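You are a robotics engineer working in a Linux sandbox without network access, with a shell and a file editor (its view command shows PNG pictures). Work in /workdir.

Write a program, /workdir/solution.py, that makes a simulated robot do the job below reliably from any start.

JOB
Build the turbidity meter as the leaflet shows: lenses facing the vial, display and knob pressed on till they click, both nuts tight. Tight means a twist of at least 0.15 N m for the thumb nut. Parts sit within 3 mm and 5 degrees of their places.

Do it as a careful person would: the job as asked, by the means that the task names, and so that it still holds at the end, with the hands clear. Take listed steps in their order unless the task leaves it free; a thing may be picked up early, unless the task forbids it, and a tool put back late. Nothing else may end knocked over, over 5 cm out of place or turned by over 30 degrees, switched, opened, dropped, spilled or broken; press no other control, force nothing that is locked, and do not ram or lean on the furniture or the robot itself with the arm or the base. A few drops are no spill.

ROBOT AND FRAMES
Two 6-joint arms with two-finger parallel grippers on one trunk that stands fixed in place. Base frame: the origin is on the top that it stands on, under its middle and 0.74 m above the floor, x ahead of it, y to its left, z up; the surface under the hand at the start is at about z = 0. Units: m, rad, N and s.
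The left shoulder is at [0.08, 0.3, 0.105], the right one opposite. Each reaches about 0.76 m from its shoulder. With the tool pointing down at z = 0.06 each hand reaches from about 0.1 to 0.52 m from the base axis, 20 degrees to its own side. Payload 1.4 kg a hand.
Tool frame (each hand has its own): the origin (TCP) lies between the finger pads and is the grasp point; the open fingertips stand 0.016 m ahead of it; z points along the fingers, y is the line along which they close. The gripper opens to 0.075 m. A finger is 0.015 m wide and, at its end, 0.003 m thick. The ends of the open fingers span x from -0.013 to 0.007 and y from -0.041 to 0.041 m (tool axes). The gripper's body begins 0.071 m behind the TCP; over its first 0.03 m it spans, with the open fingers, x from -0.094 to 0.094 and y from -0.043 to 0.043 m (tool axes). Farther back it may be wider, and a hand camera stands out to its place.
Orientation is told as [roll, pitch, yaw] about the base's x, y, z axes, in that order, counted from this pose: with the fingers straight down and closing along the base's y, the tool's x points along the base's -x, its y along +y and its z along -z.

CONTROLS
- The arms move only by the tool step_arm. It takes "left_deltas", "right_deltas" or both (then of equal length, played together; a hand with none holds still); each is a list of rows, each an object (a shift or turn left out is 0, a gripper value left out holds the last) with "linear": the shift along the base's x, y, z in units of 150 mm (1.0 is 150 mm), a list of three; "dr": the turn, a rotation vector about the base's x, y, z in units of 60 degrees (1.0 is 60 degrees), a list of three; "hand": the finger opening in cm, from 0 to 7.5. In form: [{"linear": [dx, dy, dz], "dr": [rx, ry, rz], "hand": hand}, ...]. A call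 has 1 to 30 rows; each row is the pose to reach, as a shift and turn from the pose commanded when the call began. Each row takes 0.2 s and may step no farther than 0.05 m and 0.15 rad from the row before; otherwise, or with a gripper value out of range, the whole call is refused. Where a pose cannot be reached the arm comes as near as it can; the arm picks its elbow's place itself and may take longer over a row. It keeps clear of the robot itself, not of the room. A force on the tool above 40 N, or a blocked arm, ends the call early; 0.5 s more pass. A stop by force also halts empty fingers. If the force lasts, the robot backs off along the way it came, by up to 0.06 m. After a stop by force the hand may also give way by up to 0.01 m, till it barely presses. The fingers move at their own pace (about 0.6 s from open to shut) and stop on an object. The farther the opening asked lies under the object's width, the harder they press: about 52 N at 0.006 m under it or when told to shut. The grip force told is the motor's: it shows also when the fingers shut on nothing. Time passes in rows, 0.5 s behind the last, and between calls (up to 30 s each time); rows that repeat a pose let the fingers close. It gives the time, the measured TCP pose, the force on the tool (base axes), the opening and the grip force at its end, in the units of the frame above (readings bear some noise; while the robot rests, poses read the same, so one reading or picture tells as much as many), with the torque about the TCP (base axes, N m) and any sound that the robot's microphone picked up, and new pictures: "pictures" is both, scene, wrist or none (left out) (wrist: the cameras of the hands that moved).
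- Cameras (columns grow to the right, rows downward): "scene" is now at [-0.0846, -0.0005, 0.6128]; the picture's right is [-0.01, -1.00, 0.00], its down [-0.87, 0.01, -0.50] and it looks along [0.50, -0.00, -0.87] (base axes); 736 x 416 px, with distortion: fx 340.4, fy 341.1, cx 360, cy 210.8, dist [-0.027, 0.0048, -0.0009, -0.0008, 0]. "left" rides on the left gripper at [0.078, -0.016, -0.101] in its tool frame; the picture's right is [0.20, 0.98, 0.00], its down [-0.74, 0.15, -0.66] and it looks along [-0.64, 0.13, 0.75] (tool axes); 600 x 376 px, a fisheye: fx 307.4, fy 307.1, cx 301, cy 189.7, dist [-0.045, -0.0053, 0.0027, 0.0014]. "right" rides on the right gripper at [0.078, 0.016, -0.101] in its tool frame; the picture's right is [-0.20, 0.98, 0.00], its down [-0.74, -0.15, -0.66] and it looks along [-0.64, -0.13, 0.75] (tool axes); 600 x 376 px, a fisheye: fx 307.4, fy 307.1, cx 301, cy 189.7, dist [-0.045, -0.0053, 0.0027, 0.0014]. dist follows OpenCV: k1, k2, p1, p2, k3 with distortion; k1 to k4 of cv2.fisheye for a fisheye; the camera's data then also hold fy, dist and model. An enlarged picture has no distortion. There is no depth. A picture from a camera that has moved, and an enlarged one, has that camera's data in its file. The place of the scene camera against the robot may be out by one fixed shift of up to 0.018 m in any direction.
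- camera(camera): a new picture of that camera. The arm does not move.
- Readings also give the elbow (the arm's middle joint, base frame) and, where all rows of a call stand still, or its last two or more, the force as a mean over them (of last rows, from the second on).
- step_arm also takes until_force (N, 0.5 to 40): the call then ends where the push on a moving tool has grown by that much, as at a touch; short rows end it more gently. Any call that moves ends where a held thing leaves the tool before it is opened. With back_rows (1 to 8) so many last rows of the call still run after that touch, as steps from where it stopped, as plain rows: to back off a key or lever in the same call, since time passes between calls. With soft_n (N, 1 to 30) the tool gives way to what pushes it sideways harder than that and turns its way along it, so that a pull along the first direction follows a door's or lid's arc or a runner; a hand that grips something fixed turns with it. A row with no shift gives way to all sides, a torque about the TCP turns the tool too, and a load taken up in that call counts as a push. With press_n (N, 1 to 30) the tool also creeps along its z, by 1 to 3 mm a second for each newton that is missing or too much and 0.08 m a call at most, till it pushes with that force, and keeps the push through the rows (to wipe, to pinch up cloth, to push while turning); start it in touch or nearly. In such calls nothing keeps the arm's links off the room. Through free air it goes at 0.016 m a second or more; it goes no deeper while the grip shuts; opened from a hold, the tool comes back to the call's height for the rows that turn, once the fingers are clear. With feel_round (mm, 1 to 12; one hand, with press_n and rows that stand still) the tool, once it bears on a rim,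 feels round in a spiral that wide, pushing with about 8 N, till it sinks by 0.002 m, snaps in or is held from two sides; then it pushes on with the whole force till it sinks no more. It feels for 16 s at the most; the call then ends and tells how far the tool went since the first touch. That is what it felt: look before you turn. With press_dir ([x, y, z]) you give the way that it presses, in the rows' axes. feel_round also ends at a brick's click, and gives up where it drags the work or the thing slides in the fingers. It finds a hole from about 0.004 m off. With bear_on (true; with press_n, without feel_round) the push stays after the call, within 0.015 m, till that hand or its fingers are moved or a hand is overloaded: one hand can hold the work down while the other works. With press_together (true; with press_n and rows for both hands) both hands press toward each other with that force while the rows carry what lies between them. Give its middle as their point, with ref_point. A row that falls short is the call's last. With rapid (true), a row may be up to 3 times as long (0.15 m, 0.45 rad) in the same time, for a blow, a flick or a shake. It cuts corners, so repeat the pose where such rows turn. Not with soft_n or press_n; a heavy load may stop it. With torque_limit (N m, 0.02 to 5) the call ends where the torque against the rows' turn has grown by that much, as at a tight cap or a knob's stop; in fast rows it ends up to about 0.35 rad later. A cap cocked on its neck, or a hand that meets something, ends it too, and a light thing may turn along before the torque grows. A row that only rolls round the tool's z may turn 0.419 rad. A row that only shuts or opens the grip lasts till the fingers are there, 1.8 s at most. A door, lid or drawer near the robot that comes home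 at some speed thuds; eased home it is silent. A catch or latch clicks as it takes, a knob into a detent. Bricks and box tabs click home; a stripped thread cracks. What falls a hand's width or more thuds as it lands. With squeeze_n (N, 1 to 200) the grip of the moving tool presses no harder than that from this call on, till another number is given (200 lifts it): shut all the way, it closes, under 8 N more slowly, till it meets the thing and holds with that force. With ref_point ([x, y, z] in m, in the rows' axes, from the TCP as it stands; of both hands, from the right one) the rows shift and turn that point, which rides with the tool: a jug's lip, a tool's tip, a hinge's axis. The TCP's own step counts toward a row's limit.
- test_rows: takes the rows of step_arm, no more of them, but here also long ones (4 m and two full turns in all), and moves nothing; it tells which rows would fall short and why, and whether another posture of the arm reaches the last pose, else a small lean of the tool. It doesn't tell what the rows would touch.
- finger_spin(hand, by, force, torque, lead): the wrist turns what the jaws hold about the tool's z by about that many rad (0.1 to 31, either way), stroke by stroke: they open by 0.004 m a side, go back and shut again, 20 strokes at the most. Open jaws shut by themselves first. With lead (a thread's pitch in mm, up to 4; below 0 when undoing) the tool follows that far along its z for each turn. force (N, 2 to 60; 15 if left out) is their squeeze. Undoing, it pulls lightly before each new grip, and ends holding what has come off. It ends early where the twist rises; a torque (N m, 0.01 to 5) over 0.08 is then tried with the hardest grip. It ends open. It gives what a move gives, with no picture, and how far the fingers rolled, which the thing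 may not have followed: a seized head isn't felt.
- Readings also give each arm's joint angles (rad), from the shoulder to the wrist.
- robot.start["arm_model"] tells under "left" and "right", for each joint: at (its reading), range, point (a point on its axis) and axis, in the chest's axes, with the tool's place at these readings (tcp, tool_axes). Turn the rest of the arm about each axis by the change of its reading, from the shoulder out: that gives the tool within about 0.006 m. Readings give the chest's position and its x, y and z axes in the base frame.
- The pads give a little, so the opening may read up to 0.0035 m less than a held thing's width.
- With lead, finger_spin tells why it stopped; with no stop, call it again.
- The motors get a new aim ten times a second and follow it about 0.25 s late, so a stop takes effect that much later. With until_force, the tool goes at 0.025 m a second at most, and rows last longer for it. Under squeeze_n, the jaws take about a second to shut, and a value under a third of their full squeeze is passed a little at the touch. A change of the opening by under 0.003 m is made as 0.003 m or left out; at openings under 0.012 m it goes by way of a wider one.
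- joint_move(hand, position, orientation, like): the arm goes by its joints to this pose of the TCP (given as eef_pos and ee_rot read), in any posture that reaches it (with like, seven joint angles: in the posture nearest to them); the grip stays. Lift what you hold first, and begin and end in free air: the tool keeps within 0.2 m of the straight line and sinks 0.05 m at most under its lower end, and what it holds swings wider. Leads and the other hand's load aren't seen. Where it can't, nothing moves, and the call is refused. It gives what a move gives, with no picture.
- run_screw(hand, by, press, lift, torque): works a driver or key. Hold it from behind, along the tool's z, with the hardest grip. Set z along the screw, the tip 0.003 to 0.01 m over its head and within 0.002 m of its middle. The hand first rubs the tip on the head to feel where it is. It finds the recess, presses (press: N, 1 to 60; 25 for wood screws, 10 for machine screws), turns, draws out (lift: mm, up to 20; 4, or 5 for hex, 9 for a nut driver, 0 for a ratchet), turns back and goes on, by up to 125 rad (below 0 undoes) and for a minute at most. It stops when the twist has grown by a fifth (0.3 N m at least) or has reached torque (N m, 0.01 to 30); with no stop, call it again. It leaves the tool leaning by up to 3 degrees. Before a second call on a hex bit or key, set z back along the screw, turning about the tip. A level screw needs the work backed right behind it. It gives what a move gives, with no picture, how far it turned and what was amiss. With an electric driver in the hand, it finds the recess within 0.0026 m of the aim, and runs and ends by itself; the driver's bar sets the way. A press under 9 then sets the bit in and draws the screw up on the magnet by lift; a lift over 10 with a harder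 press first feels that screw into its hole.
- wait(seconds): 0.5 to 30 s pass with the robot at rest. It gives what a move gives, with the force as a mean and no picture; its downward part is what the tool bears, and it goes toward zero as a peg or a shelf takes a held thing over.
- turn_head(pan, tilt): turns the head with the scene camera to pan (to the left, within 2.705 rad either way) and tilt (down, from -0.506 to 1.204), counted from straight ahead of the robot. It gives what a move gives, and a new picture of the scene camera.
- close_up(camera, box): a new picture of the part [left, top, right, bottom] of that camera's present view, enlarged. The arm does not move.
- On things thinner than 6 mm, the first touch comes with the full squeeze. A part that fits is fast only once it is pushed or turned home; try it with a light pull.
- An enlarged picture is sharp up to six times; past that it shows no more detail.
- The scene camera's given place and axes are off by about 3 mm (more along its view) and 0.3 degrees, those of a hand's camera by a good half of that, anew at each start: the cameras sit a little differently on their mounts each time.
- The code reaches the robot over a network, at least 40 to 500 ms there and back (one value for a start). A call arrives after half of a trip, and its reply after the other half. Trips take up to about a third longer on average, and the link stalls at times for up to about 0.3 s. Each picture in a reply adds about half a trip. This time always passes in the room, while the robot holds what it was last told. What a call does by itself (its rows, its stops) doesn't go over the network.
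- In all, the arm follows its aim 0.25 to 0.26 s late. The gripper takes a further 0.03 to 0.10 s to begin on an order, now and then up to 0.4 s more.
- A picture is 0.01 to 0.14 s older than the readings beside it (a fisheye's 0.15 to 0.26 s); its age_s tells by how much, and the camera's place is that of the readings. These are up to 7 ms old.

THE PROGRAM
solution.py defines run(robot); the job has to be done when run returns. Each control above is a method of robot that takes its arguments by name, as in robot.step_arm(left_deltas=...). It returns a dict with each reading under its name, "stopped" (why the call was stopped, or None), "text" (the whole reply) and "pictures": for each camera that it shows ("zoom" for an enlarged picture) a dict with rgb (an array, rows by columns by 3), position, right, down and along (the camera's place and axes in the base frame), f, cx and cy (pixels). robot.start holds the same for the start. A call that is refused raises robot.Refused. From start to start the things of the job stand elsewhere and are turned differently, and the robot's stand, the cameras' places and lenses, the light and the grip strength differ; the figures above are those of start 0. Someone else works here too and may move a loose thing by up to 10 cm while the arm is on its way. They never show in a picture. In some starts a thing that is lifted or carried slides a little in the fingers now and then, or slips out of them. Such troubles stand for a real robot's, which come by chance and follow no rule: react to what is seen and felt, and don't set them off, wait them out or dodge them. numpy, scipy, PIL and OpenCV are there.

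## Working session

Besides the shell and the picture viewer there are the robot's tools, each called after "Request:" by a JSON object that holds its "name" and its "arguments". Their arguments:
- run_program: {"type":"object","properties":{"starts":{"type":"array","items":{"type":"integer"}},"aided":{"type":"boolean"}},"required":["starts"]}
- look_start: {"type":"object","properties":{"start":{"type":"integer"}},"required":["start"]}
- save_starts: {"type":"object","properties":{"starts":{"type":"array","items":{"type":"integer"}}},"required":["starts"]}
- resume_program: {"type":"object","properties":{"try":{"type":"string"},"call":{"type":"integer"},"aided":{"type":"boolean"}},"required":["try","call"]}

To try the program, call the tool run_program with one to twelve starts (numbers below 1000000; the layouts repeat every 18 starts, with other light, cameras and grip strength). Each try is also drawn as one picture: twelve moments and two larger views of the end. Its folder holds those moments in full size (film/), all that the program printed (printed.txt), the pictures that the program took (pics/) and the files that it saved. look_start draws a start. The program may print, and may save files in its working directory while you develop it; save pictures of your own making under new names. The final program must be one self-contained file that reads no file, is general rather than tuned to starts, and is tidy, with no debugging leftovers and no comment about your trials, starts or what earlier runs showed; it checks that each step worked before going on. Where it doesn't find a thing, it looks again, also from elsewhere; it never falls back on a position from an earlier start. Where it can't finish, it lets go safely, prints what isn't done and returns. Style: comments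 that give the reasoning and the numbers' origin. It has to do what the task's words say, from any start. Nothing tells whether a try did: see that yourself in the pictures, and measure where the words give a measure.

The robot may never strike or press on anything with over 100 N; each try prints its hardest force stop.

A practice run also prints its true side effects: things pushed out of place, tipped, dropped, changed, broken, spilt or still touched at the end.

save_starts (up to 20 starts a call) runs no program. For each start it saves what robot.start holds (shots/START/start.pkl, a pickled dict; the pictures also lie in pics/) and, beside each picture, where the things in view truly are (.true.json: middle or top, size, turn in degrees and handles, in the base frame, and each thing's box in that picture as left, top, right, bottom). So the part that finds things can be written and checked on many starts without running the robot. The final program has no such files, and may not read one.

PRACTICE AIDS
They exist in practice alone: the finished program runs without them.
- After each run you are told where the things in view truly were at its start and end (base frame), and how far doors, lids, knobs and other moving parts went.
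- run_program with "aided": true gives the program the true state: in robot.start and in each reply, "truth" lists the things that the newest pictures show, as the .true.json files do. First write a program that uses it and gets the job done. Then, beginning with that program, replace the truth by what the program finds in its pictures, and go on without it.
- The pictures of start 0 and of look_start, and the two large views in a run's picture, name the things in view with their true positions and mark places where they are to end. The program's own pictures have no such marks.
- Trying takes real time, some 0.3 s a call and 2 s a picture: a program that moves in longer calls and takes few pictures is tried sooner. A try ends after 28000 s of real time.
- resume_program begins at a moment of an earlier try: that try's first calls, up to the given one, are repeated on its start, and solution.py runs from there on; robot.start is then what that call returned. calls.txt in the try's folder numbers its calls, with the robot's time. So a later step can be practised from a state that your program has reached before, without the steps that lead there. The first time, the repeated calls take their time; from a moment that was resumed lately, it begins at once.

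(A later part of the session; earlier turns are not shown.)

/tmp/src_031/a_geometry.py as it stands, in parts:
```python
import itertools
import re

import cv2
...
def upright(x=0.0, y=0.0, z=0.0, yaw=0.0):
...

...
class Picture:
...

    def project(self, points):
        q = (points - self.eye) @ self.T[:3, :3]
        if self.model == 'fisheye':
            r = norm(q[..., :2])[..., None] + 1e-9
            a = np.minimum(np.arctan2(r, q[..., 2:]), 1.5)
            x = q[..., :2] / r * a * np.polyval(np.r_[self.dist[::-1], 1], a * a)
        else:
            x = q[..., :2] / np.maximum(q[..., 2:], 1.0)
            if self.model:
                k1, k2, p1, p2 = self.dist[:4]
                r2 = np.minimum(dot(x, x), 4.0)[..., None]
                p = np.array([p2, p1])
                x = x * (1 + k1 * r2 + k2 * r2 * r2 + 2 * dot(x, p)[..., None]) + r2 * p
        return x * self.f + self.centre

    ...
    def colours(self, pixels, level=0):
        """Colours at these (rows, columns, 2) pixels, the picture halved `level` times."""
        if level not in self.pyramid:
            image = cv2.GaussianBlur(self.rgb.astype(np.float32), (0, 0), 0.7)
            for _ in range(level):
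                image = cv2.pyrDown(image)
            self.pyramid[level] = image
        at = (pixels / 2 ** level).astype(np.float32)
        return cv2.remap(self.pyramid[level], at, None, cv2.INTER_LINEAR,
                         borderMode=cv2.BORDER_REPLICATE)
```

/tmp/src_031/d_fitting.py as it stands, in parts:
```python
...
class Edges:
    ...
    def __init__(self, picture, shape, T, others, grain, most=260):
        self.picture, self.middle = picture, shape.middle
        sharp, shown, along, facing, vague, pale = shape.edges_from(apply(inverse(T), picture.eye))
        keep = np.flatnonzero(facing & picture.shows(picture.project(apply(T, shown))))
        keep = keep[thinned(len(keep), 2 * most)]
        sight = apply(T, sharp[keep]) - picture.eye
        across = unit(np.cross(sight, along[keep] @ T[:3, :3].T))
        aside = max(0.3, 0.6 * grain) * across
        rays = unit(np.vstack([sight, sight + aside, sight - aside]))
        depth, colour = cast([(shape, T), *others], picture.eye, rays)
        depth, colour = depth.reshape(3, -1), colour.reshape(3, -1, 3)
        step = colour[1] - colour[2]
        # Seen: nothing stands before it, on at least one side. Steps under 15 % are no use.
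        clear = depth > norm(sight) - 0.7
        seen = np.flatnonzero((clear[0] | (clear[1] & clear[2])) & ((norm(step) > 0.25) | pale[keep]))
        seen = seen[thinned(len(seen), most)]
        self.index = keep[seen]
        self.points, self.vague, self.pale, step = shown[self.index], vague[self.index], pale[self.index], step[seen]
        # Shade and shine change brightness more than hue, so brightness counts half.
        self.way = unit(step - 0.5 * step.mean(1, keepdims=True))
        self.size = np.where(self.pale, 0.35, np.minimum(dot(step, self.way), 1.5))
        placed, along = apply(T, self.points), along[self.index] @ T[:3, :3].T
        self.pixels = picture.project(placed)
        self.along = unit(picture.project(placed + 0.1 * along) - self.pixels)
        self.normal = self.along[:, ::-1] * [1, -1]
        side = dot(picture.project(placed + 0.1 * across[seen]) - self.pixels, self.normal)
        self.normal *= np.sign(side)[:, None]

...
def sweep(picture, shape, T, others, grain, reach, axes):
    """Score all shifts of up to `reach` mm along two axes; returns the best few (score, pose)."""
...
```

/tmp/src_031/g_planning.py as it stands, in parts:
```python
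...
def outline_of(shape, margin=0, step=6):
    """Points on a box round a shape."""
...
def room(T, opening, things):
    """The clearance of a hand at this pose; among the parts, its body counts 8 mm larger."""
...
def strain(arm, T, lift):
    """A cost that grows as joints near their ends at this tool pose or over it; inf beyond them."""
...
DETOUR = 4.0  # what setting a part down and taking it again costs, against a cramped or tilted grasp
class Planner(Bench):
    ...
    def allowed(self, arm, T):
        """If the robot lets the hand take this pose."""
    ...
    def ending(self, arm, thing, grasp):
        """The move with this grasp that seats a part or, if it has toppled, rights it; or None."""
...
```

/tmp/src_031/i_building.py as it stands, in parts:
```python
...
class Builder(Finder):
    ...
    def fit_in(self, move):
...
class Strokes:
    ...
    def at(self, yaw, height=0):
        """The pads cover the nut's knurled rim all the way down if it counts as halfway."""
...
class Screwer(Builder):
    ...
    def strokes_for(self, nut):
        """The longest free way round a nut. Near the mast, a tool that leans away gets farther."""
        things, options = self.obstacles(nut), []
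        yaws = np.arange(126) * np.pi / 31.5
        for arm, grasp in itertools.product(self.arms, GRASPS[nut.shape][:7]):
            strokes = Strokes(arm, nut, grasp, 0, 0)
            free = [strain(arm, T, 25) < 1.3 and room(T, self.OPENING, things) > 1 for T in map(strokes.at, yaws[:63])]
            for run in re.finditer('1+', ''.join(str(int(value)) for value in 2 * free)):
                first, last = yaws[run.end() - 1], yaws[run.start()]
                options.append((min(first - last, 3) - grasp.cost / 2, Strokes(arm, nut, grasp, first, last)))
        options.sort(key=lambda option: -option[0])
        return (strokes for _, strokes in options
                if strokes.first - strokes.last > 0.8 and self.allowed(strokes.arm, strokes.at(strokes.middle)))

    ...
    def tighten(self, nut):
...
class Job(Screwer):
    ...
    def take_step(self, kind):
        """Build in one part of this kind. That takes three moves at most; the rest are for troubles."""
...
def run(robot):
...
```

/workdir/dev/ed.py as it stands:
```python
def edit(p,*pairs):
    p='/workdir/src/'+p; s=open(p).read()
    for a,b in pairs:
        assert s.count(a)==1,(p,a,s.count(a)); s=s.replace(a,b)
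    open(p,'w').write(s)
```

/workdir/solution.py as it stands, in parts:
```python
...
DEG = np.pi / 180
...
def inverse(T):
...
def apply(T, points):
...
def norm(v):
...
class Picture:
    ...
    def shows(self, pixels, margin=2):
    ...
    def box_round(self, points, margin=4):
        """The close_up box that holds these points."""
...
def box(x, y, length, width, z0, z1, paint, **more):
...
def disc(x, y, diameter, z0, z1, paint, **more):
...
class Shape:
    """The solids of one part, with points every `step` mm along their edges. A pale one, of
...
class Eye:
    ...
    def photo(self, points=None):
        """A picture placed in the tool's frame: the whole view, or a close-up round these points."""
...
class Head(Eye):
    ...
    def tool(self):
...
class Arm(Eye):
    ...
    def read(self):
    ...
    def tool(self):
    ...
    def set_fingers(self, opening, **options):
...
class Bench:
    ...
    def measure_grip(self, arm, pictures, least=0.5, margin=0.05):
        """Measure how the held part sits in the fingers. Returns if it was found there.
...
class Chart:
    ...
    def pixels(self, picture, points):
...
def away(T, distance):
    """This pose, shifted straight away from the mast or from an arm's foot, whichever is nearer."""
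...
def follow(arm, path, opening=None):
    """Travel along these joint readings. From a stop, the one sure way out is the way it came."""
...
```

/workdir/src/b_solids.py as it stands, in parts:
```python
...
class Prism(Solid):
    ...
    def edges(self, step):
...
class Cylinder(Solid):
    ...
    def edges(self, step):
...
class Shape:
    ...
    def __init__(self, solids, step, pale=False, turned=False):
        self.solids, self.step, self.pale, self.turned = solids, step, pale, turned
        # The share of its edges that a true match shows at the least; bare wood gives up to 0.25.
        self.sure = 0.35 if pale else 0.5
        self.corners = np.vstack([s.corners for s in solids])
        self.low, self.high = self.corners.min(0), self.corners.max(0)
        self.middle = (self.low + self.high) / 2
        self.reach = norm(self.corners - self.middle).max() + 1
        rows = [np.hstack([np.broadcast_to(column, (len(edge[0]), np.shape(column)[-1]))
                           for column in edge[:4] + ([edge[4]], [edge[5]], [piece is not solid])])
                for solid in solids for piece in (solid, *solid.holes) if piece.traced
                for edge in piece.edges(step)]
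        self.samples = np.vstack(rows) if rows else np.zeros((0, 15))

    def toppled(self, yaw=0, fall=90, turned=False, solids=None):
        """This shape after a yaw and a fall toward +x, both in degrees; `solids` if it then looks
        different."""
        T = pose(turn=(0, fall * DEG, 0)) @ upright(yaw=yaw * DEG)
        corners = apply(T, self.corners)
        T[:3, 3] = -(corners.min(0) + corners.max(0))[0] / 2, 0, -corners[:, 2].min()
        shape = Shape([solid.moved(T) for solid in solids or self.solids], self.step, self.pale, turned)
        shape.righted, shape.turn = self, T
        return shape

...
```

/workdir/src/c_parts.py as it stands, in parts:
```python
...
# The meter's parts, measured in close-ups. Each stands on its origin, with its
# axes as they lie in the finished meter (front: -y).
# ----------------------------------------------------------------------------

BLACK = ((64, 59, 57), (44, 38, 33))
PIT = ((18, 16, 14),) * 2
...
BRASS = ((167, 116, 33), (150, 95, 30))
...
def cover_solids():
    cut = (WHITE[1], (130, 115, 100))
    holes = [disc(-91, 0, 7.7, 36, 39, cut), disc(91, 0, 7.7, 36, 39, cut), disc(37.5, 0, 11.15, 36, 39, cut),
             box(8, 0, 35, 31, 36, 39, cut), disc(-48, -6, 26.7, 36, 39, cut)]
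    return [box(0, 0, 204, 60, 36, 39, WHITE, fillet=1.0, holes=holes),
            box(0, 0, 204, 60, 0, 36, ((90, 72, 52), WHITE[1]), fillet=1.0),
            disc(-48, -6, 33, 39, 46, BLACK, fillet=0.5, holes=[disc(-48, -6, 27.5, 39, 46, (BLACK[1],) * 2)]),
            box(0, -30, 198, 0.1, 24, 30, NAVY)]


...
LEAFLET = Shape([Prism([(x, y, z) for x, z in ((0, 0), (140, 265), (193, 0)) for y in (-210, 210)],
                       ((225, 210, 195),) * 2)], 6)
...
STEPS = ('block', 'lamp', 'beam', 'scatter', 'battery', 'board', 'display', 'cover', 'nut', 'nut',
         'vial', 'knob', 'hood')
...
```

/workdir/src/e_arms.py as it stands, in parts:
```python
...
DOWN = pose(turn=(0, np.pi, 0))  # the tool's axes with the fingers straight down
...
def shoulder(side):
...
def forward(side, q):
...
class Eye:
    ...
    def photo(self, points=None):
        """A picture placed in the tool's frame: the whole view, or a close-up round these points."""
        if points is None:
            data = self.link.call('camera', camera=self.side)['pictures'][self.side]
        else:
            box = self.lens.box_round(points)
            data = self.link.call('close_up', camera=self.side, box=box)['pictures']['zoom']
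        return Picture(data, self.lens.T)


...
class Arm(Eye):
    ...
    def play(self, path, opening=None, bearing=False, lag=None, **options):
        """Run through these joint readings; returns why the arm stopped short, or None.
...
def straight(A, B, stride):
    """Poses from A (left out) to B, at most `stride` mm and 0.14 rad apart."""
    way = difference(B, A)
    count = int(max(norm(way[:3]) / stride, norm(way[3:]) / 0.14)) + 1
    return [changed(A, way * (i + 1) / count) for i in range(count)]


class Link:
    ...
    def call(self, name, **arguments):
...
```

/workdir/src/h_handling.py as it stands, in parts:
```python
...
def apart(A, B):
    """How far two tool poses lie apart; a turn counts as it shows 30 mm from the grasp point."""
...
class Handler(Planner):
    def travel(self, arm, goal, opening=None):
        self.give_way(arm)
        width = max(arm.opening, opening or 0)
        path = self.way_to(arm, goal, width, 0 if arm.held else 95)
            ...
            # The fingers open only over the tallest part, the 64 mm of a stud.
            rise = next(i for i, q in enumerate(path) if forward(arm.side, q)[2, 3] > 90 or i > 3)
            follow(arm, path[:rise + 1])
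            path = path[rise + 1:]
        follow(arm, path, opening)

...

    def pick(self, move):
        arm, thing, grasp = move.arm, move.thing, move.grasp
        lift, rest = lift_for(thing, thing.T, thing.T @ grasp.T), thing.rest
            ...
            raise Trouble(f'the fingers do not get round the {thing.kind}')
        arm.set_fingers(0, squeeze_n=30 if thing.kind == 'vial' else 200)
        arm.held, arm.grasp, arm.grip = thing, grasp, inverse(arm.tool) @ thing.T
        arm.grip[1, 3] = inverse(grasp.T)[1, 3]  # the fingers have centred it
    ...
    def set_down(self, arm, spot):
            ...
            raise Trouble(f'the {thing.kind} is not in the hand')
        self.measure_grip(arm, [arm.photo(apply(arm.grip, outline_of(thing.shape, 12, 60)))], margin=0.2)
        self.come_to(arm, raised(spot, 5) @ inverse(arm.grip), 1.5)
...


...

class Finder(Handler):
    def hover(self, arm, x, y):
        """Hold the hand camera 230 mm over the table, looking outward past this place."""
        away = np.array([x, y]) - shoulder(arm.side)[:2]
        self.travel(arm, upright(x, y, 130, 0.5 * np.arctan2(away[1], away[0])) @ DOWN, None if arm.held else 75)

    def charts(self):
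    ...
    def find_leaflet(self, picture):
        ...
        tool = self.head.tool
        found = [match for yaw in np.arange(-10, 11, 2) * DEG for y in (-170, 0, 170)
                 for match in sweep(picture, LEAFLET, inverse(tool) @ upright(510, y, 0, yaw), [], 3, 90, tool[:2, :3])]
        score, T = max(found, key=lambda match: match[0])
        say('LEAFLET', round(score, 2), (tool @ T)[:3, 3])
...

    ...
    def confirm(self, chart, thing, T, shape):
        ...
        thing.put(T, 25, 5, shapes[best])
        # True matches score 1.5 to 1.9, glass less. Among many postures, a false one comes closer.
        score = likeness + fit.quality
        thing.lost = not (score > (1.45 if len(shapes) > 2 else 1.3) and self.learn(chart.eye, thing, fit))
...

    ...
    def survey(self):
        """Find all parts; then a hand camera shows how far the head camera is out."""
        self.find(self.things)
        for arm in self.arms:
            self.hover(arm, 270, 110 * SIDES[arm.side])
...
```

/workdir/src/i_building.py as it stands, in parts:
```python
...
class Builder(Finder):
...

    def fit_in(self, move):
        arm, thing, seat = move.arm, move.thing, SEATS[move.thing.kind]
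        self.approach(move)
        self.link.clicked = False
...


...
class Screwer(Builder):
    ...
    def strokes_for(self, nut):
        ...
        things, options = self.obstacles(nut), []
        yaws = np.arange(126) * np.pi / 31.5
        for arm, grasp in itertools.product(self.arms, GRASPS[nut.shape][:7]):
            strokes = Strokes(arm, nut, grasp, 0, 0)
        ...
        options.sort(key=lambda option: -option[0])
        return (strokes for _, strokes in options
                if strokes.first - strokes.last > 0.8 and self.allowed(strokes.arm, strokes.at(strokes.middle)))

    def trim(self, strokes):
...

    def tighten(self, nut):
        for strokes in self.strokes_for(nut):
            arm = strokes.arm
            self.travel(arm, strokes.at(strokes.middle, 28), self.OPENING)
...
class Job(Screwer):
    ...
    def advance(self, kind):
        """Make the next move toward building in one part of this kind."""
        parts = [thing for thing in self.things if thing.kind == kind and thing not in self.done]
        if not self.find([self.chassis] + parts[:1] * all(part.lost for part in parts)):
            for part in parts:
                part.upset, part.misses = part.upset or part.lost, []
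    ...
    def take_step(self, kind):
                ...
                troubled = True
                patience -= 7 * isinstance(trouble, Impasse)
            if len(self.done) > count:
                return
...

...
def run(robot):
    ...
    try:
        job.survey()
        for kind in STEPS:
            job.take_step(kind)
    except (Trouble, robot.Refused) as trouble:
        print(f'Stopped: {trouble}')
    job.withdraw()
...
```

```bash
cd /workdir; sed -n 1302,1336p runs/032_start16/log.txt | cut -c1-170; grep -n -B8 "CONFIRM hood left posture 1 \[516.41" runs/032_start16/log.txt | cut -c1-150; grep LEAFLET runs/032_start16/log.txt | tail -3
```

```text
===== hood left width 40.0 pitch 37 cost 0.0 turn
#874 t=1503 step l n=9 [418.  283.4 103.4] F [ 1.1 -0.4 -0.4] Tz 0.01 w 52.1 0.0  
   fit393 hood2 q=0.63 n=182 d [-0.55 -0.38 -0.4   3.53 -0.08 -4.61] sd [0.47 0.2  0.63 1.04 0.28 1.38] 0.0s
#876 t=1505 step l n=3 [416.2 283.5  82.1] F [ 0.4 -0.2 -0.5] Tz -0.01 w 52.1 0.0  
#877 t=1506 step l n=2 [417.1 284.7  83.1] F [2.  0.2 0.5] Tz -0.03 w 52.1 0.2  
#878 t=1507 step l n=2 [416.8 284.3  84. ] F [-0.2  0.4 -0.1] Tz -0.02 w 52.1 0.1  
   fit394 hood2 q=0.90 n=182 d [ 0.24 -0.23 -1.06  0.68 -0.14 -0.36] sd [0.39 0.12 0.53 0.5  0.27 0.64] 0.1s
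#880 t=1509 step l n=7 [416.5 283.7  40.2] F [ 0.2 -0.2 -0.2] Tz 0.01 w 52.1 0.0  
#881 t=1510 step l n=2 [416.1 284.   36.9] F [-0.8  0.2  0.5] Tz 0.02 w 52.1 0.1  
#882 t=1511 step l n=1 [416.5 283.6  37. ] F [-0.1  0.5  0.6] Tz -0.02 w 38.4 54.5 {'squeeze_n': 200} 
#883 t=1512 step l n=2 [414.2 282.8  42.2] F [ 0.  -0.2 -1.3] Tz 0.03 w 38.4 55.1  
#885 t=1518 step l n=29 [258.5 170.6  40.4] F [-1.  -0.5  1.2] Tz -0.01 w 38.4 55.5  
   fit395 group q=0.71 n=76 d [ 0.01  0.63  1.36  0.19 -0.04  0.09] sd [0.37 0.27 0.44 0.24 0.22 0.19] 0.2s
   fit396 hood1 q=0.56 n=152 d [ 0.32  0.3   0.07  0.08 -0.58 -0.28] sd [0.3  0.2  0.35 0.44 0.67 0.66] 0.1s
   fit397 hood1 q=0.46 n=165 d [ 6.12 -0.49 -5.74 -0.3   9.51  1.07] sd [0.43 0.24 0.6  0.53 0.54 0.72] 0.4s
#888 t=1520 step l n=2 [256.4 167.1  33. ] F [2.  0.7 0.7] Tz -0.04 w 38.4 54.9  
#889 t=1521 step l n=2 [257.9 168.   32.9] F [ 0.2  0.6 -0.4] Tz -0.01 w 38.4 55.2  
#890 t=1523 step l n=4 [258.7 167.2  29.2] F [0.3 0.  2.5] Tz 0.01 w 38.4 54.9  
#891 t=1524 step l n=1 [257.8 167.8  27.3] F [0.1 0.3 0. ] Tz -0.02 w 45.6 0.1  
#892 t=1526 step l n=5 [256.7 167.3  62.9] F [-0.5  0.7 -0.8] Tz -0.01 w 45.6 0.1  
   fit398 hood1 q=0.41 n=188 d [ 1.07 -0.73 -2.79 -0.59 -0.4  -0.45] sd [0.26 0.14 0.64 0.29 0.2  0.28] 0.2s
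#895 t=1533 step l n=30 [120.  661.5 218.9] F [ 0.3 -1.7 -1.7] Tz 0.06 w 45.6 0.1  
#896 t=1535 step l n=6 [-27.9 680.5 221.5] F [ 0.3 -1.2 -0.7] Tz 0.01 w 45.6 0.1  
LEAFLET 0.98 [526.78  46.97   0.  ]
   fit399 hood q=0.22 n=168 d [-1.81 -0.52 -0.04 -0.   -0.01 -0.02] sd [0.3  0.17 0.45 0.13 0.14 5.01] 0.0s
   JUDGE hood hood 0.94 0.22
   fit400 hood1 q=0.37 n=155 d [-0.93  1.31  0.07 -0.01 -0.   -4.41] sd [0.3  0.13 0.45 0.14 0.14 0.38] 0.1s
   fit401 hood1 q=0.33 n=228 d [-1.23  0.7   0.09  0.   -0.   -1.4 ] sd [0.29 0.14 0.45 0.14 0.14 0.33] 0.1s
   WAYS hood 0.37 0.33
   JUDGE hood hood1 0.96 0.37
   fit402 hood2 q=0.19 n=243 d [ 0.94  1.9  -0.05  0.02 -0.    0.04] sd [0.31 0.16 0.45 0.13 0.14 5.01] 0.0s
   JUDGE hood hood2 0.84 0.19
  CONFIRM hood scene posture 1 [256.86 148.71] -169 1.34 NO
   fit403 hood q=0.17 n=169 d [ 0.78  2.22 -0.05 -0.01 -0.    0.  ] sd [0.29 0.42 0.63 0.14 0.14 5.01] 0.0s
   JUDGE hood hood 0.89 0.17
1829-   fit604 hood q=0.00 n=11 d [ 5.99 -1.2  -0.07  0.    0.    0.  ] sd [25.04 25.04  0.81  0.25  0.25  5.01] 0.0s
1830-   JUDGE hood hood 0.89 0.0
1831-   fit605 hood1 q=0.89 n=31 d [-4.49  0.93 -0.18 -0.05 -0.07 -1.5 ] sd [1.12 0.49 0.76 0.25 0.25 0.16] 0.1s
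1832-   fit606 hood1 q=0.84 n=32 d [-10.55   2.86  -0.07  -0.04  -0.05  -1.56] sd [1.14 0.5  0.77 0.25 0.25 0.17] 0.1s
1833-   WAYS hood 0.89 0.84
1834-   JUDGE hood hood1 0.89 0.89
1835-   fit607 hood2 q=0.00 n=0 d [0. 0. 0. 0. 0. 0.] sd [25.04 25.04  0.83  0.25  0.25  5.01] 0.0s
1836-   JUDGE hood hood2 0.87 0.0
1837:  CONFIRM hood left posture 1 [516.41 148.16] 178 1.78 
LEAFLET 0.98 [526.78  46.97   0.  ]
LEAFLET 0.98 [526.78  46.97   0.  ]
LEAFLET 0.99 [526.78  46.97   0.  ]
```

```bash
cd /workdir/dev; python3 - <<'EOF'
from ed import edit
edit('a_geometry.py',
('''import itertools
import re
''','''"""Builds the turbidity meter in the order of its leaflet.

The arms' readings are millimetres and degrees out, while the seats have half a millimetre of play.
So each part has a solid model, whose edges are fitted to the pictures, and one Kalman filter holds
the arms' errors and the places of the parts. A part is found by its colours, measured from close by,
picked up, measured again in the fingers and against its seat, and lowered till it is felt to go in.
The display and the knob are pressed till they click; the nuts are turned till the twist rises.
After any trouble the hands are freed, the table is looked over, and the step is planned anew.
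"""
import itertools
import re
'''),
('''    def project(self, points):
''','''    def project(self, points):
        """Far outside the view the lens' polynomials would fold back, so their input is capped."""
'''),
('''        """Colours at these (rows, columns, 2) pixels, the picture halved `level` times."""
''','''        """Colours at these (rows, columns, 2) pixels. The picture is blurred just enough to calm
        its grain, and halved `level` times."""
'''))
edit('b_solids.py',
('''        # The share of its edges that a true match shows at the least; bare wood gives up to 0.25.
''','''        # The share of its edges that a true match must show; the wood's grain can feign a quarter.
'''),
('''        shape.righted, shape.turn = self, T
''','''        # On its side, a part shades its own edges.
        shape.righted, shape.turn, shape.sure = self, T, 0.35
'''))
edit('c_parts.py',
('''# axes as they lie in the finished meter (front: -y).
''','''# axes as they lie in the finished meter (front: -y). Colours come in pairs:
# that of an upward face, and that of a wall.
'''))
edit('e_arms.py',
('''    """Poses from A (left out) to B, at most `stride` mm and 0.14 rad apart."""
''','''    """Poses from A (left out) to B, at most `stride` mm and 0.14 rad apart. A row of step_arm may
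    be 50 mm and 0.15 rad long."""
'''))
edit('h_handling.py',
('''            rise = next(i for i, q in enumerate(path) if forward(arm.side, q)[2, 3] > 90 or i > 3)
            follow(arm, path[:rise + 1])
            path = path[rise + 1:]
''','''            rise = 1 + sum(forward(arm.side, q)[2, 3] <= 90 for q in path[:min(4, len(path) - 2)])
            follow(arm, path[:rise])
            path = path[rise:]
'''),
('''        away = np.array([x, y]) - shoulder(arm.side)[:2]
        self.travel(arm, upright(x, y, 130, 0.5 * np.arctan2(away[1], away[0])) @ DOWN, None if arm.held else 75)
''','''        ahead, aside = np.array([x, y]) - shoulder(arm.side)[:2]
        T = upright(x, y, 130, 0.5 * np.arctan2(aside, ahead)) @ DOWN
        self.travel(arm, T, None if arm.held else 75)
'''),
('''        # True matches score 1.5 to 1.9, glass less. Among many postures, a false one comes closer.
''','''        # A perfect match scores 2. The more postures there are, the closer a false one can come.
'''),
('''        """Find all parts; then a hand camera shows how far the head camera is out."""
''','''        """Find all parts; then a hand camera shows how far the head camera is out."""
        self.surveyed = True
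'''),
('''class Finder(Handler):
''','''class Finder(Handler):
    surveyed = False

'''))
edit('i_building.py',
('''        """Make the next move toward building in one part of this kind."""
''','''        """Make the next move toward building in one part of this kind."""
        if not self.surveyed:
            self.survey()
'''),
('''        job.survey()
        for kind in STEPS:
            job.take_step(kind)
    except (Trouble, robot.Refused) as trouble:
''','''        for kind in STEPS:
            job.take_step(kind)
    except Trouble as trouble:
'''))
EOF
cat > final.sh <<'EOF'
#!/bin/bash
cd /workdir; cat src/*.py | grep -v -E '^\s*say\(' > solution.py; python3 -m py_compile solution.py && wc -l solution.py; grep -n -E "say\(|_name|\bdv\(|truth" solution.py
EOF
chmod +x final.sh; ./final.sh; cd ..; for n in 100 105 110 115 120; do echo -n "$n: "; awk -v n=$n 'length>n' solution.py | wc -l; done; awk 'length>110{print FILENAME": "FNR": "$0}' src/*.py | grep -v -E ': +say\('
```

```text
2282 solution.py
100: 89
105: 47
110: 15
115: 5
120: 0
src/c_parts.py: 79:             disc(-48, -6, 33, 39, 46, BLACK, fillet=0.5, holes=[disc(-48, -6, 27.5, 39, 46, (BLACK[1],) * 2)]),
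src/c_parts.py: 86:             disc(0, 0, 14, 0.6, 7.8, BRASS, traced=False, holes=[disc(0, 0, 6.1, 0.6, 7.8, thread, traced=False)])]
src/c_parts.py: 107:     'knob': Shape([disc(0, 0, 18.9, 0, 17, BLACK, fillet=1.6, holes=[disc(0, 0, 6.4, 0, 9, PIT, traced=False)]),
src/c_parts.py: 112:     'hood': Shape([disc(0, 0, 40, 0, 34, BLACK, fillet=1.5, holes=[disc(0, 0, 36, 0, 31, PIT, traced=False)])],
src/d_fitting.py: 27:         self.points, self.vague, self.pale, step = shown[self.index], vague[self.index], pale[self.index], step[seen]
src/fb_colours.py: 61:             window = cv2.dilate((depth < np.inf).reshape(points.shape[:2]).astype(np.float32), np.ones((5, 5)))
src/fb_colours.py: 77:             if norm(centre - origin) < 1.8 * origin[2] and self.picture.shows(self.pixels(self.picture, centre), -40):
src/g_planning.py: 81:         front, back, thick = min(6.9, 20.1 - z), -4 - 0.92 * (16 - z), np.interp(-z, (-16, 16, 56), (2.5, 8, 25))
src/g_planning.py: 100: FIXTURES = [(Shape([disc(0, 0, 110, 0, 55, BLACK), disc(0, 0, 84, 0, 105, BLACK), disc(-10, 0, 60, 0, 600, BLACK),
src/g_planning.py: 286:             ends = {(arm, grasp): end.cost for arm, grasp in ways for end in [self.ending(arm, thing, grasp)] if end}
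src/h_handling.py: 83:         if not self.measure_grip(arm, [picture or arm.photo(apply(arm.grip, outline_of(arm.held.shape, 8, 60)))]):
src/h_handling.py: 85:             if not self.measure_grip(arm, [arm.photo(apply(arm.grip, outline_of(arm.held.shape, 20, 60)))], 0.35):
src/h_handling.py: 144:                  for match in sweep(picture, LEAFLET, inverse(tool) @ upright(510, y, 0, yaw), [], 3, 90, tool[:2, :3])]
src/i_building.py: 243:             free = [strain(arm, T, 25) < 1.3 and room(T, self.OPENING, things) > 1 for T in map(strokes.at, yaws[:63])]
src/i_building.py: 249:                 if strokes.first - strokes.last > 0.8 and self.allowed(strokes.arm, strokes.at(strokes.middle)))
```

```bash
cd /workdir/dev; python3 - <<'EOF'
from ed import edit
edit('c_parts.py',
('''    holes = [disc(-91, 0, 7.7, 36, 39, cut), disc(91, 0, 7.7, 36, 39, cut), disc(37.5, 0, 11.15, 36, 39, cut),
             box(8, 0, 35, 31, 36, 39, cut), disc(-48, -6, 26.7, 36, 39, cut)]
''','''    holes = [disc(-91, 0, 7.7, 36, 39, cut), disc(91, 0, 7.7, 36, 39, cut),
             disc(37.5, 0, 11.15, 36, 39, cut), box(8, 0, 35, 31, 36, 39, cut),
             disc(-48, -6, 26.7, 36, 39, cut)]
    bore = disc(-48, -6, 27.5, 39, 46, (BLACK[1],) * 2)
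'''),
('''fillet=0.5, holes=[disc(-48, -6, 27.5, 39, 46, (BLACK[1],) * 2)]),''','''fillet=0.5, holes=[bore]),'''),
('''            disc(0, 0, 14, 0.6, 7.8, BRASS, traced=False, holes=[disc(0, 0, 6.1, 0.6, 7.8, thread, traced=False)])]
''','''            disc(0, 0, 14, 0.6, 7.8, BRASS, traced=False,
                 holes=[disc(0, 0, 6.1, 0.6, 7.8, thread, traced=False)])]
'''),
('''    'knob': Shape([disc(0, 0, 18.9, 0, 17, BLACK, fillet=1.6, holes=[disc(0, 0, 6.4, 0, 9, PIT, traced=False)]),
''','''    'knob': Shape([disc(0, 0, 18.9, 0, 17, BLACK, fillet=1.6,
                        holes=[disc(0, 0, 6.4, 0, 9, PIT, traced=False)]),
'''),
('''    'hood': Shape([disc(0, 0, 40, 0, 34, BLACK, fillet=1.5, holes=[disc(0, 0, 36, 0, 31, PIT, traced=False)])],
                  1.5, turned=True),
''','''    'hood': Shape([disc(0, 0, 40, 0, 34, BLACK, fillet=1.5,
                        holes=[disc(0, 0, 36, 0, 31, PIT, traced=False)])], 1.5, turned=True),
'''))
edit('d_fitting.py',
('''        self.index = keep[seen]
        self.points, self.vague, self.pale, step = shown[self.index], vague[self.index], pale[self.index], step[seen]
''','''        index, step = keep[seen], step[seen]
        self.points, self.vague, self.pale = shown[index], vague[index], pale[index]
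'''),
('''along[self.index] @ T[:3, :3].T''','''along[index] @ T[:3, :3].T'''))
edit('fb_colours.py',
('''            window = cv2.dilate((depth < np.inf).reshape(points.shape[:2]).astype(np.float32), np.ones((5, 5)))
''','''            covered = (depth < np.inf).reshape(points.shape[:2])
            window = cv2.dilate(covered.astype(np.float32), np.ones((5, 5)))
'''),
('''            if norm(centre - origin) < 1.8 * origin[2] and self.picture.shows(self.pixels(self.picture, centre), -40):
''','''            steep = norm(centre - origin) < 1.8 * origin[2]  # seen flatter, the parts hide each other
            if steep and self.picture.shows(self.pixels(self.picture, centre), -40):
'''))
edit('g_planning.py',
('''        front, back, thick = min(6.9, 20.1 - z), -4 - 0.92 * (16 - z), np.interp(-z, (-16, 16, 56), (2.5, 8, 25))
''','''        front, back = min(6.9, 20.1 - z), -4 - 0.92 * (16 - z)
        thick = np.interp(-z, (-16, 16, 56), (2.5, 8, 25))
'''),
('''FIXTURES = [(Shape([disc(0, 0, 110, 0, 55, BLACK), disc(0, 0, 84, 0, 105, BLACK), disc(-10, 0, 60, 0, 600, BLACK),
''','''FIXTURES = [(Shape([disc(0, 0, 110, 0, 55, BLACK), disc(0, 0, 84, 0, 105, BLACK),
                    disc(-10, 0, 60, 0, 600, BLACK),
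'''),
('''            ends = {(arm, grasp): end.cost for arm, grasp in ways for end in [self.ending(arm, thing, grasp)] if end}
            ends = {way: cost for way, cost in ends.items() if cost < min(ends.values()) + 1.5}
            floor = DETOUR + min(starts.values()) + min(ends.values(), default=np.inf)
''','''            endings = {(arm, grasp): self.ending(arm, thing, grasp) for arm, grasp in ways}
            least = min((end.cost for end in endings.values() if end), default=np.inf)
            ends = {way: end.cost for way, end in endings.items() if end and end.cost < least + 1.5}
            floor = DETOUR + min(starts.values()) + least
'''))
edit('h_handling.py',
('''    def pick(self, move):
''','''    def look_at_grip(self, arm, margin):
        return arm.photo(apply(arm.grip, outline_of(arm.held.shape, margin, 60)))

    def pick(self, move):
        """Measure the part from just over it, grip it, lift it, and see that it is held."""
'''),
('''        if not self.measure_grip(arm, [picture or arm.photo(apply(arm.grip, outline_of(arm.held.shape, 8, 60)))]):
''','''        if not self.measure_grip(arm, [picture or self.look_at_grip(arm, 8)]):
'''),
('''[arm.photo(apply(arm.grip, outline_of(arm.held.shape, 20, 60)))], 0.35)''','''[self.look_at_grip(arm, 20)], 0.35)'''),
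('''[arm.photo(apply(arm.grip, outline_of(thing.shape, 12, 60)))], margin=0.2)''','''[self.look_at_grip(arm, 12)], margin=0.2)'''),
('''        found = [match for yaw in np.arange(-10, 11, 2) * DEG for y in (-170, 0, 170)
                 for match in sweep(picture, LEAFLET, inverse(tool) @ upright(510, y, 0, yaw), [], 3, 90, tool[:2, :3])]
''','''        # Sweeps of 90 mm round these places cover the table from the arms' reach to its far edge.
        places = [upright(510, y, 0, yaw * DEG) for yaw in range(-10, 11, 2) for y in (-170, 0, 170)]
        found = [match for T in places
                 for match in sweep(picture, LEAFLET, inverse(tool) @ T, [], 3, 90, tool[:2, :3])]
'''),
('''        arm.set_fingers(0, squeeze_n=30 if thing.kind == 'vial' else 200)
''','''        # The full squeeze keeps a part from pivoting when it is pushed home; the vial is of glass.
        arm.set_fingers(0, squeeze_n=30 if thing.kind == 'vial' else 200)
'''))
edit('i_building.py',
('''        yaws = np.arange(126) * np.pi / 31.5
''','''        yaws = np.arange(126) * np.pi / 31.5  # two turns, so that a free way may run across zero
'''),
('''            free = [strain(arm, T, 25) < 1.3 and room(T, self.OPENING, things) > 1 for T in map(strokes.at, yaws[:63])]
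''','''            free = [strain(arm, T, 25) < 1.3 and room(T, self.OPENING, things) > 1
                    for T in map(strokes.at, yaws[:63])]
'''),
('''        return (strokes for _, strokes in options
                if strokes.first - strokes.last > 0.8 and self.allowed(strokes.arm, strokes.at(strokes.middle)))
''','''        return (strokes for _, strokes in options if strokes.first - strokes.last > 0.8
                and self.allowed(strokes.arm, strokes.at(strokes.middle)))
'''),
('''    def fit_in(self, move):
''','''    def fit_in(self, move):
        """Bring the held part home and let go of it. A click proves that it is; else a picture must."""
'''),
('''    def tighten(self, nut):
''','''    def tighten(self, nut):
        """Run a nut down in light strokes. When it stops, or should have, try it with the full grip."""
'''),
('''                patience -= 7 * isinstance(trouble, Impasse)
''','''                patience -= 7 * isinstance(trouble, Impasse)  # three impasses end it
'''))
EOF
./final.sh; cd ..; awk 'length>110' solution.py | wc -l
python3 - <<'EOF'
# unused top-level names, methods, attributes, and undefined globals
import ast,re,builtins,symtable
s=open('/workdir/solution.py').read(); t=ast.parse(s)
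names=[n.name for n in ast.walk(t) if isinstance(n,(ast.FunctionDef,ast.ClassDef))]+[x.id for n in t.body if isinstance(n,ast.Assign) for tt in n.targets for x in ast.walk(tt) if isinstance(x,ast.Name)]
names+=[a.asname or a.name for n in t.body if isinstance(n,(ast.Import,ast.ImportFrom)) for a in n.names]
print('unused',[n for n in set(names) if len(re.findall(r'\b'+n+r'\b',s))<2])
st={n.attr for n in ast.walk(t) if isinstance(n,ast.Attribute) and isinstance(n.ctx,ast.Store)}; ld={n.attr for n in ast.walk(t) if isinstance(n,ast.Attribute) and isinstance(n.ctx,ast.Load)}
print('attrs never read',st-ld)
ns={}; exec(s,ns)
def walk(tb):
    for y in tb.get_symbols():
        if y.is_global() and y.is_referenced() and y.get_name() not in ns and not hasattr(builtins,y.get_name()): print('undefined',tb.get_name(),y.get_name())
        if tb.get_type()=='function' and y.is_local() and not y.is_referenced() and not y.is_parameter() and y.get_name()!='_' and not any(y.get_name() in [z.get_name() for z in c.get_symbols()] for c in tb.get_children()): print('unused local',tb.get_name(),y.get_name())
        if tb.get_type()=='function' and y.is_parameter() and not y.is_referenced() and y.get_name() not in('self','.0') and not any(y.get_name() in [z.get_name() for z in c.get_symbols()] for c in tb.get_children()): print('unused param',tb.get_name(),y.get_name())
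        if tb.get_type()=='function' and y.is_local() and y.get_name() in ns: print('shadows',tb.get_name(),y.get_name())
    for c in tb.get_children(): walk(c)
walk(symtable.symtable(s,'s','exec'))
EOF
```

```text
2301 solution.py
0
unused []
attrs never read set()
undefined top kind
undefined top shape
undefined top x
undefined top z
undefined top y
undefined top side
unused param finger_shape side
unused local finger_shape z
unused param fingers_at opening
unused local sweep placed
unused param locate reach
unused local locate grain
unused local locate first
shadows photo box
unused param commands lag
unused local rows hand
unused local loose held
unused local model covered
unused param standing without
unused local scene back
unused param look_round without
unused local matches which
unused local matches shifts
unused local guesses step
unused param turns_of place
unused local plain_grasps turns
unused param block_points step
unused param hand_points opening
unused local seats_for taken
unused param ways_for thing
unused local route height
unused param find_leaflet picture
unused local confirm picture
unused param path height
unused local strokes_for things
shadows strokes_for run
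```

```bash
cd /workdir/dev; python3 - <<'EOF'
from ed import edit
edit('e_arms.py',
('''            box = self.lens.box_round(points)
            data = self.link.call('close_up', camera=self.side, box=box)['pictures']['zoom']
''','''            frame = self.lens.box_round(points)
            data = self.link.call('close_up', camera=self.side, box=frame)['pictures']['zoom']
'''))
edit('i_building.py',
('''            for run in re.finditer(''','''            for stretch in re.finditer('''),
('''yaws[run.end() - 1], yaws[run.start()]''','''yaws[stretch.end() - 1], yaws[stretch.start()]'''))
EOF
./final.sh; cd ..; awk 'length>110' solution.py | wc -l; rm -rf /tmp/src_033; cp -r src /tmp/src_033; cp solution.py /tmp/solution_033.py
```

```text
2301 solution.py
0
```

Request:
{"name": "run_program", "arguments": {"starts": [36,39]}}

```text
start 36: the program ran to its end; ended at 1176 s after 661 calls; force stops 0; side effects: none; picture: runs/033_start36/film.png
truly, at the start (base frame, m): meter chassis middle [0.188, 0.105, 0.032], turned -23.0 degrees; optics block middle [0.297, 0.332, 0.01], turned 41.0 degrees; lamp card middle [0.328, 0.13, 0.017], turned -111.0 degrees; beam sensor card middle [0.388, 0.253, 0.017], turned -73.0 degrees; scatter sensor card middle [0.229, 0.201, 0.017], turned -61.0 degrees; main board middle [0.312, -0.271, 0.025], turned -172.0 degrees; battery pack middle [0.255, -0.147, 0.011], turned 31.0 degrees; meter cover middle [0.449, 0.11, 0.023], turned 83.0 degrees; measuring vial middle [0.183, 0.32, 0.031], turned -134.0 degrees; light hood middle [0.458, 0.287, 0.017], turned 70.0 degrees; display module middle [0.368, -0.024, 0.007], turned 88.0 degrees; thumb nut middle [0.314, -0.015, 0.009], turned 43.0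 degrees; thumb nut middle [0.395, -0.331, 0.009], turned -11.0 degrees; reading knob middle [0.356, -0.199, 0.009], turned -177.0 degrees; knurled rotor nut middle [0.37, -0.455, 0.007], turned 90.0 degrees; rotor plate middle [0.28, -0.47, 0.004], turned -95.0 degrees
truly, at the end (base frame, m): meter chassis middle [0.187, 0.106, 0.032], turned -23.0 degrees; main board middle [0.204, 0.098, 0.037], turned -23.0 degrees; meter cover middle [0.188, 0.105, 0.035], turned -23.0 degrees; light hood middle [0.141, 0.118, 0.068], turned -65.0 degrees; display module middle [0.195, 0.102, 0.04], turned -23.0 degrees; thumb nut middle [0.271, 0.07, 0.06], turned 102.0 degrees; thumb nut middle [0.104, 0.142, 0.06], turned -98.0 degrees; reading knob middle [0.222, 0.09, 0.061], turned 39.0 degrees; pump rotor middle [0.275, -0.56, 0.016], turned -84.0 degrees; rotor plate middle [0.28, -0.47, 0.004], turned -95.0 degrees; nylon roller middle [0.36, -0.58, 0.009], turned -90.0 degrees
The meter is built.

start 39: the program ran to its end; ended at 1169 s after 651 calls; force stops 0; side effects: none; picture: runs/033_start39/film.png
truly, at the start (base frame, m): meter chassis middle [0.179, 0.036, 0.032], turned 85.0 degrees; optics block middle [0.246, 0.256, 0.01], turned 160.0 degrees; lamp card middle [0.466, 0.137, 0.017], turned -119.0 degrees; beam sensor card middle [0.29, 0.172, 0.017], turned -112.0 degrees; scatter sensor card middle [0.413, 0.302, 0.017], turned -83.0 degrees; main board middle [0.286, 0.066, 0.025], turned 60.0 degrees; battery pack middle [0.46, -0.257, 0.011], turned 38.0 degrees; meter cover middle [0.322, -0.264, 0.023], turned 49.0 degrees; measuring vial middle [0.38, 0.132, 0.031], turned -24.0 degrees; light hood middle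 [0.511, 0.314, 0.017], turned 117.0 degrees; display module middle [0.402, -0.02, 0.007], turned -145.0 degrees; thumb nut middle [0.328, -0.03, 0.009], turned -102.0 degrees; thumb nut middle [0.476, 0.177, 0.009], turned -167.0 degrees; reading knob middle [0.454, 0.02, 0.009], turned 136.0 degrees; knurled rotor nut middle [0.37, -0.455, 0.007], turned 90.0 degrees; rotor plate middle [0.28, -0.47, 0.004], turned -95.0 degrees
truly, at the end (base frame, m): meter chassis middle [0.181, 0.036, 0.032], turned 85.0 degrees; meter cover middle [0.182, 0.035, 0.035], turned 85.0 degrees; light hood middle [0.183, -0.013, 0.068], turned -62.0 degrees; display module middle [0.182, 0.044, 0.04], turned 85.0 degrees; thumb nut middle [0.172, -0.055, 0.06], turned -116.0 degrees; thumb nut middle [0.19, 0.127, 0.06], turned -174.0 degrees; reading knob middle [0.185, 0.073, 0.061], turned 21.0 degrees; pump rotor middle [0.275, -0.56, 0.016], turned -84.0 degrees; rotor plate middle [0.28, -0.47, 0.004], turned -95.0 degrees; nylon roller middle [0.36, -0.58, 0.009], turned -90.0 degrees
The meter is built.
```

View /workdir/runs/033_start39/film.png

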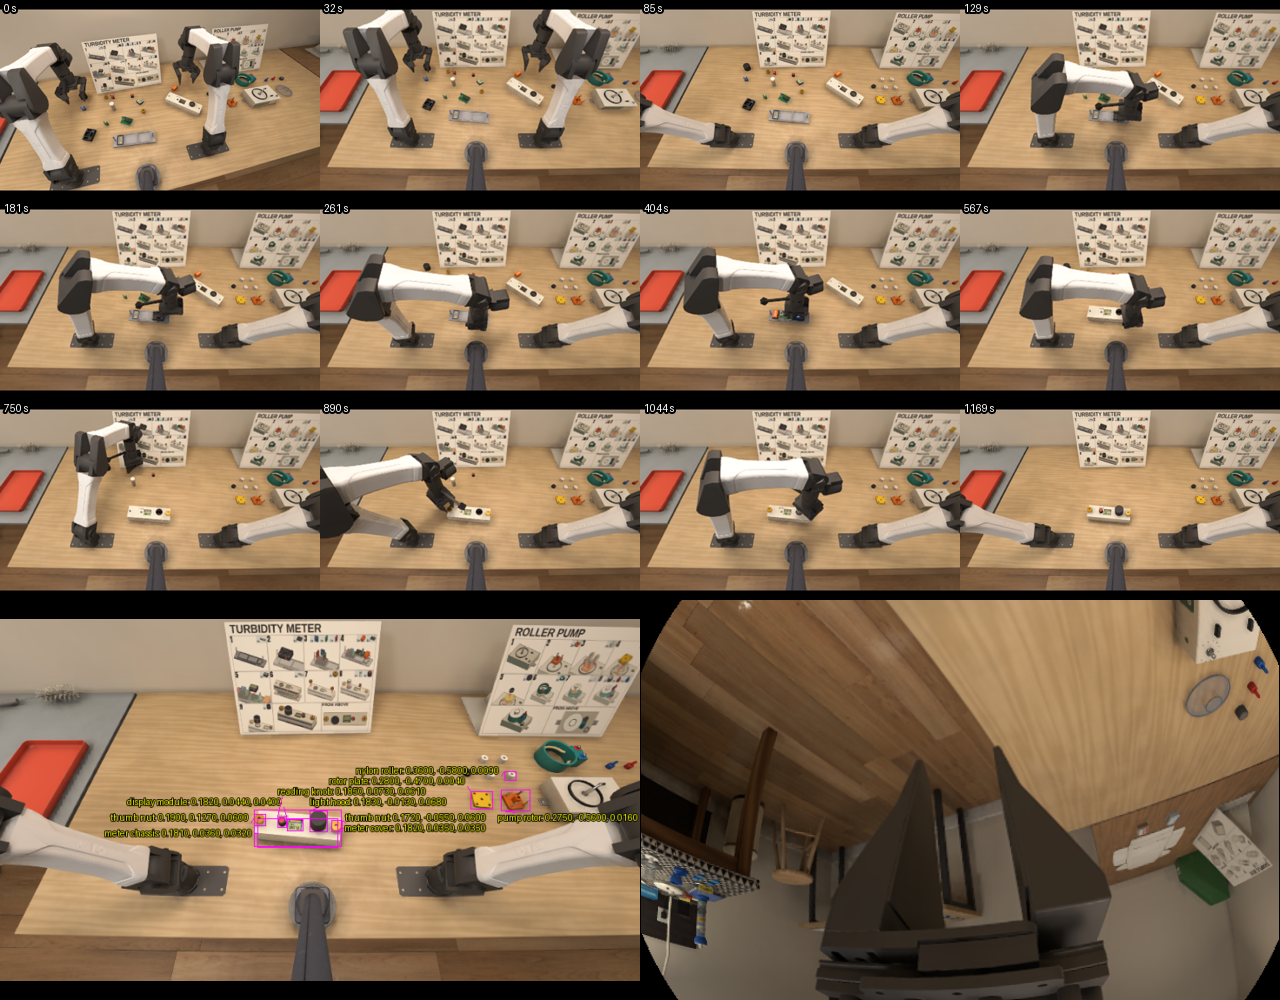

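```bash
cd /workdir; ls runs/033_start39 runs/033_start39/film; head -5 runs/033_start39/calls.txt | cut -c1-200; grep -n -i -E "torque|click|snap" runs/033_start39/calls.txt | tail -5 | cut -c1-250
```

```text
runs/033_start39:
calls.txt
film
film.png
pics
printed.txt
solution.py

runs/033_start39/film:
00_0s.png
01_32s.png
02_85s.png
03_129s.png
04_181s.png
05_261s.png
06_404s.png
07_567s.png
08_750s.png
09_890s.png
10_1044s.png
11_1169s.png
1 1.4 s turn_head
2 1.6 s camera
3 11.3 s close_up
4 20.6 s close_up
5 23.6 s close_up
```

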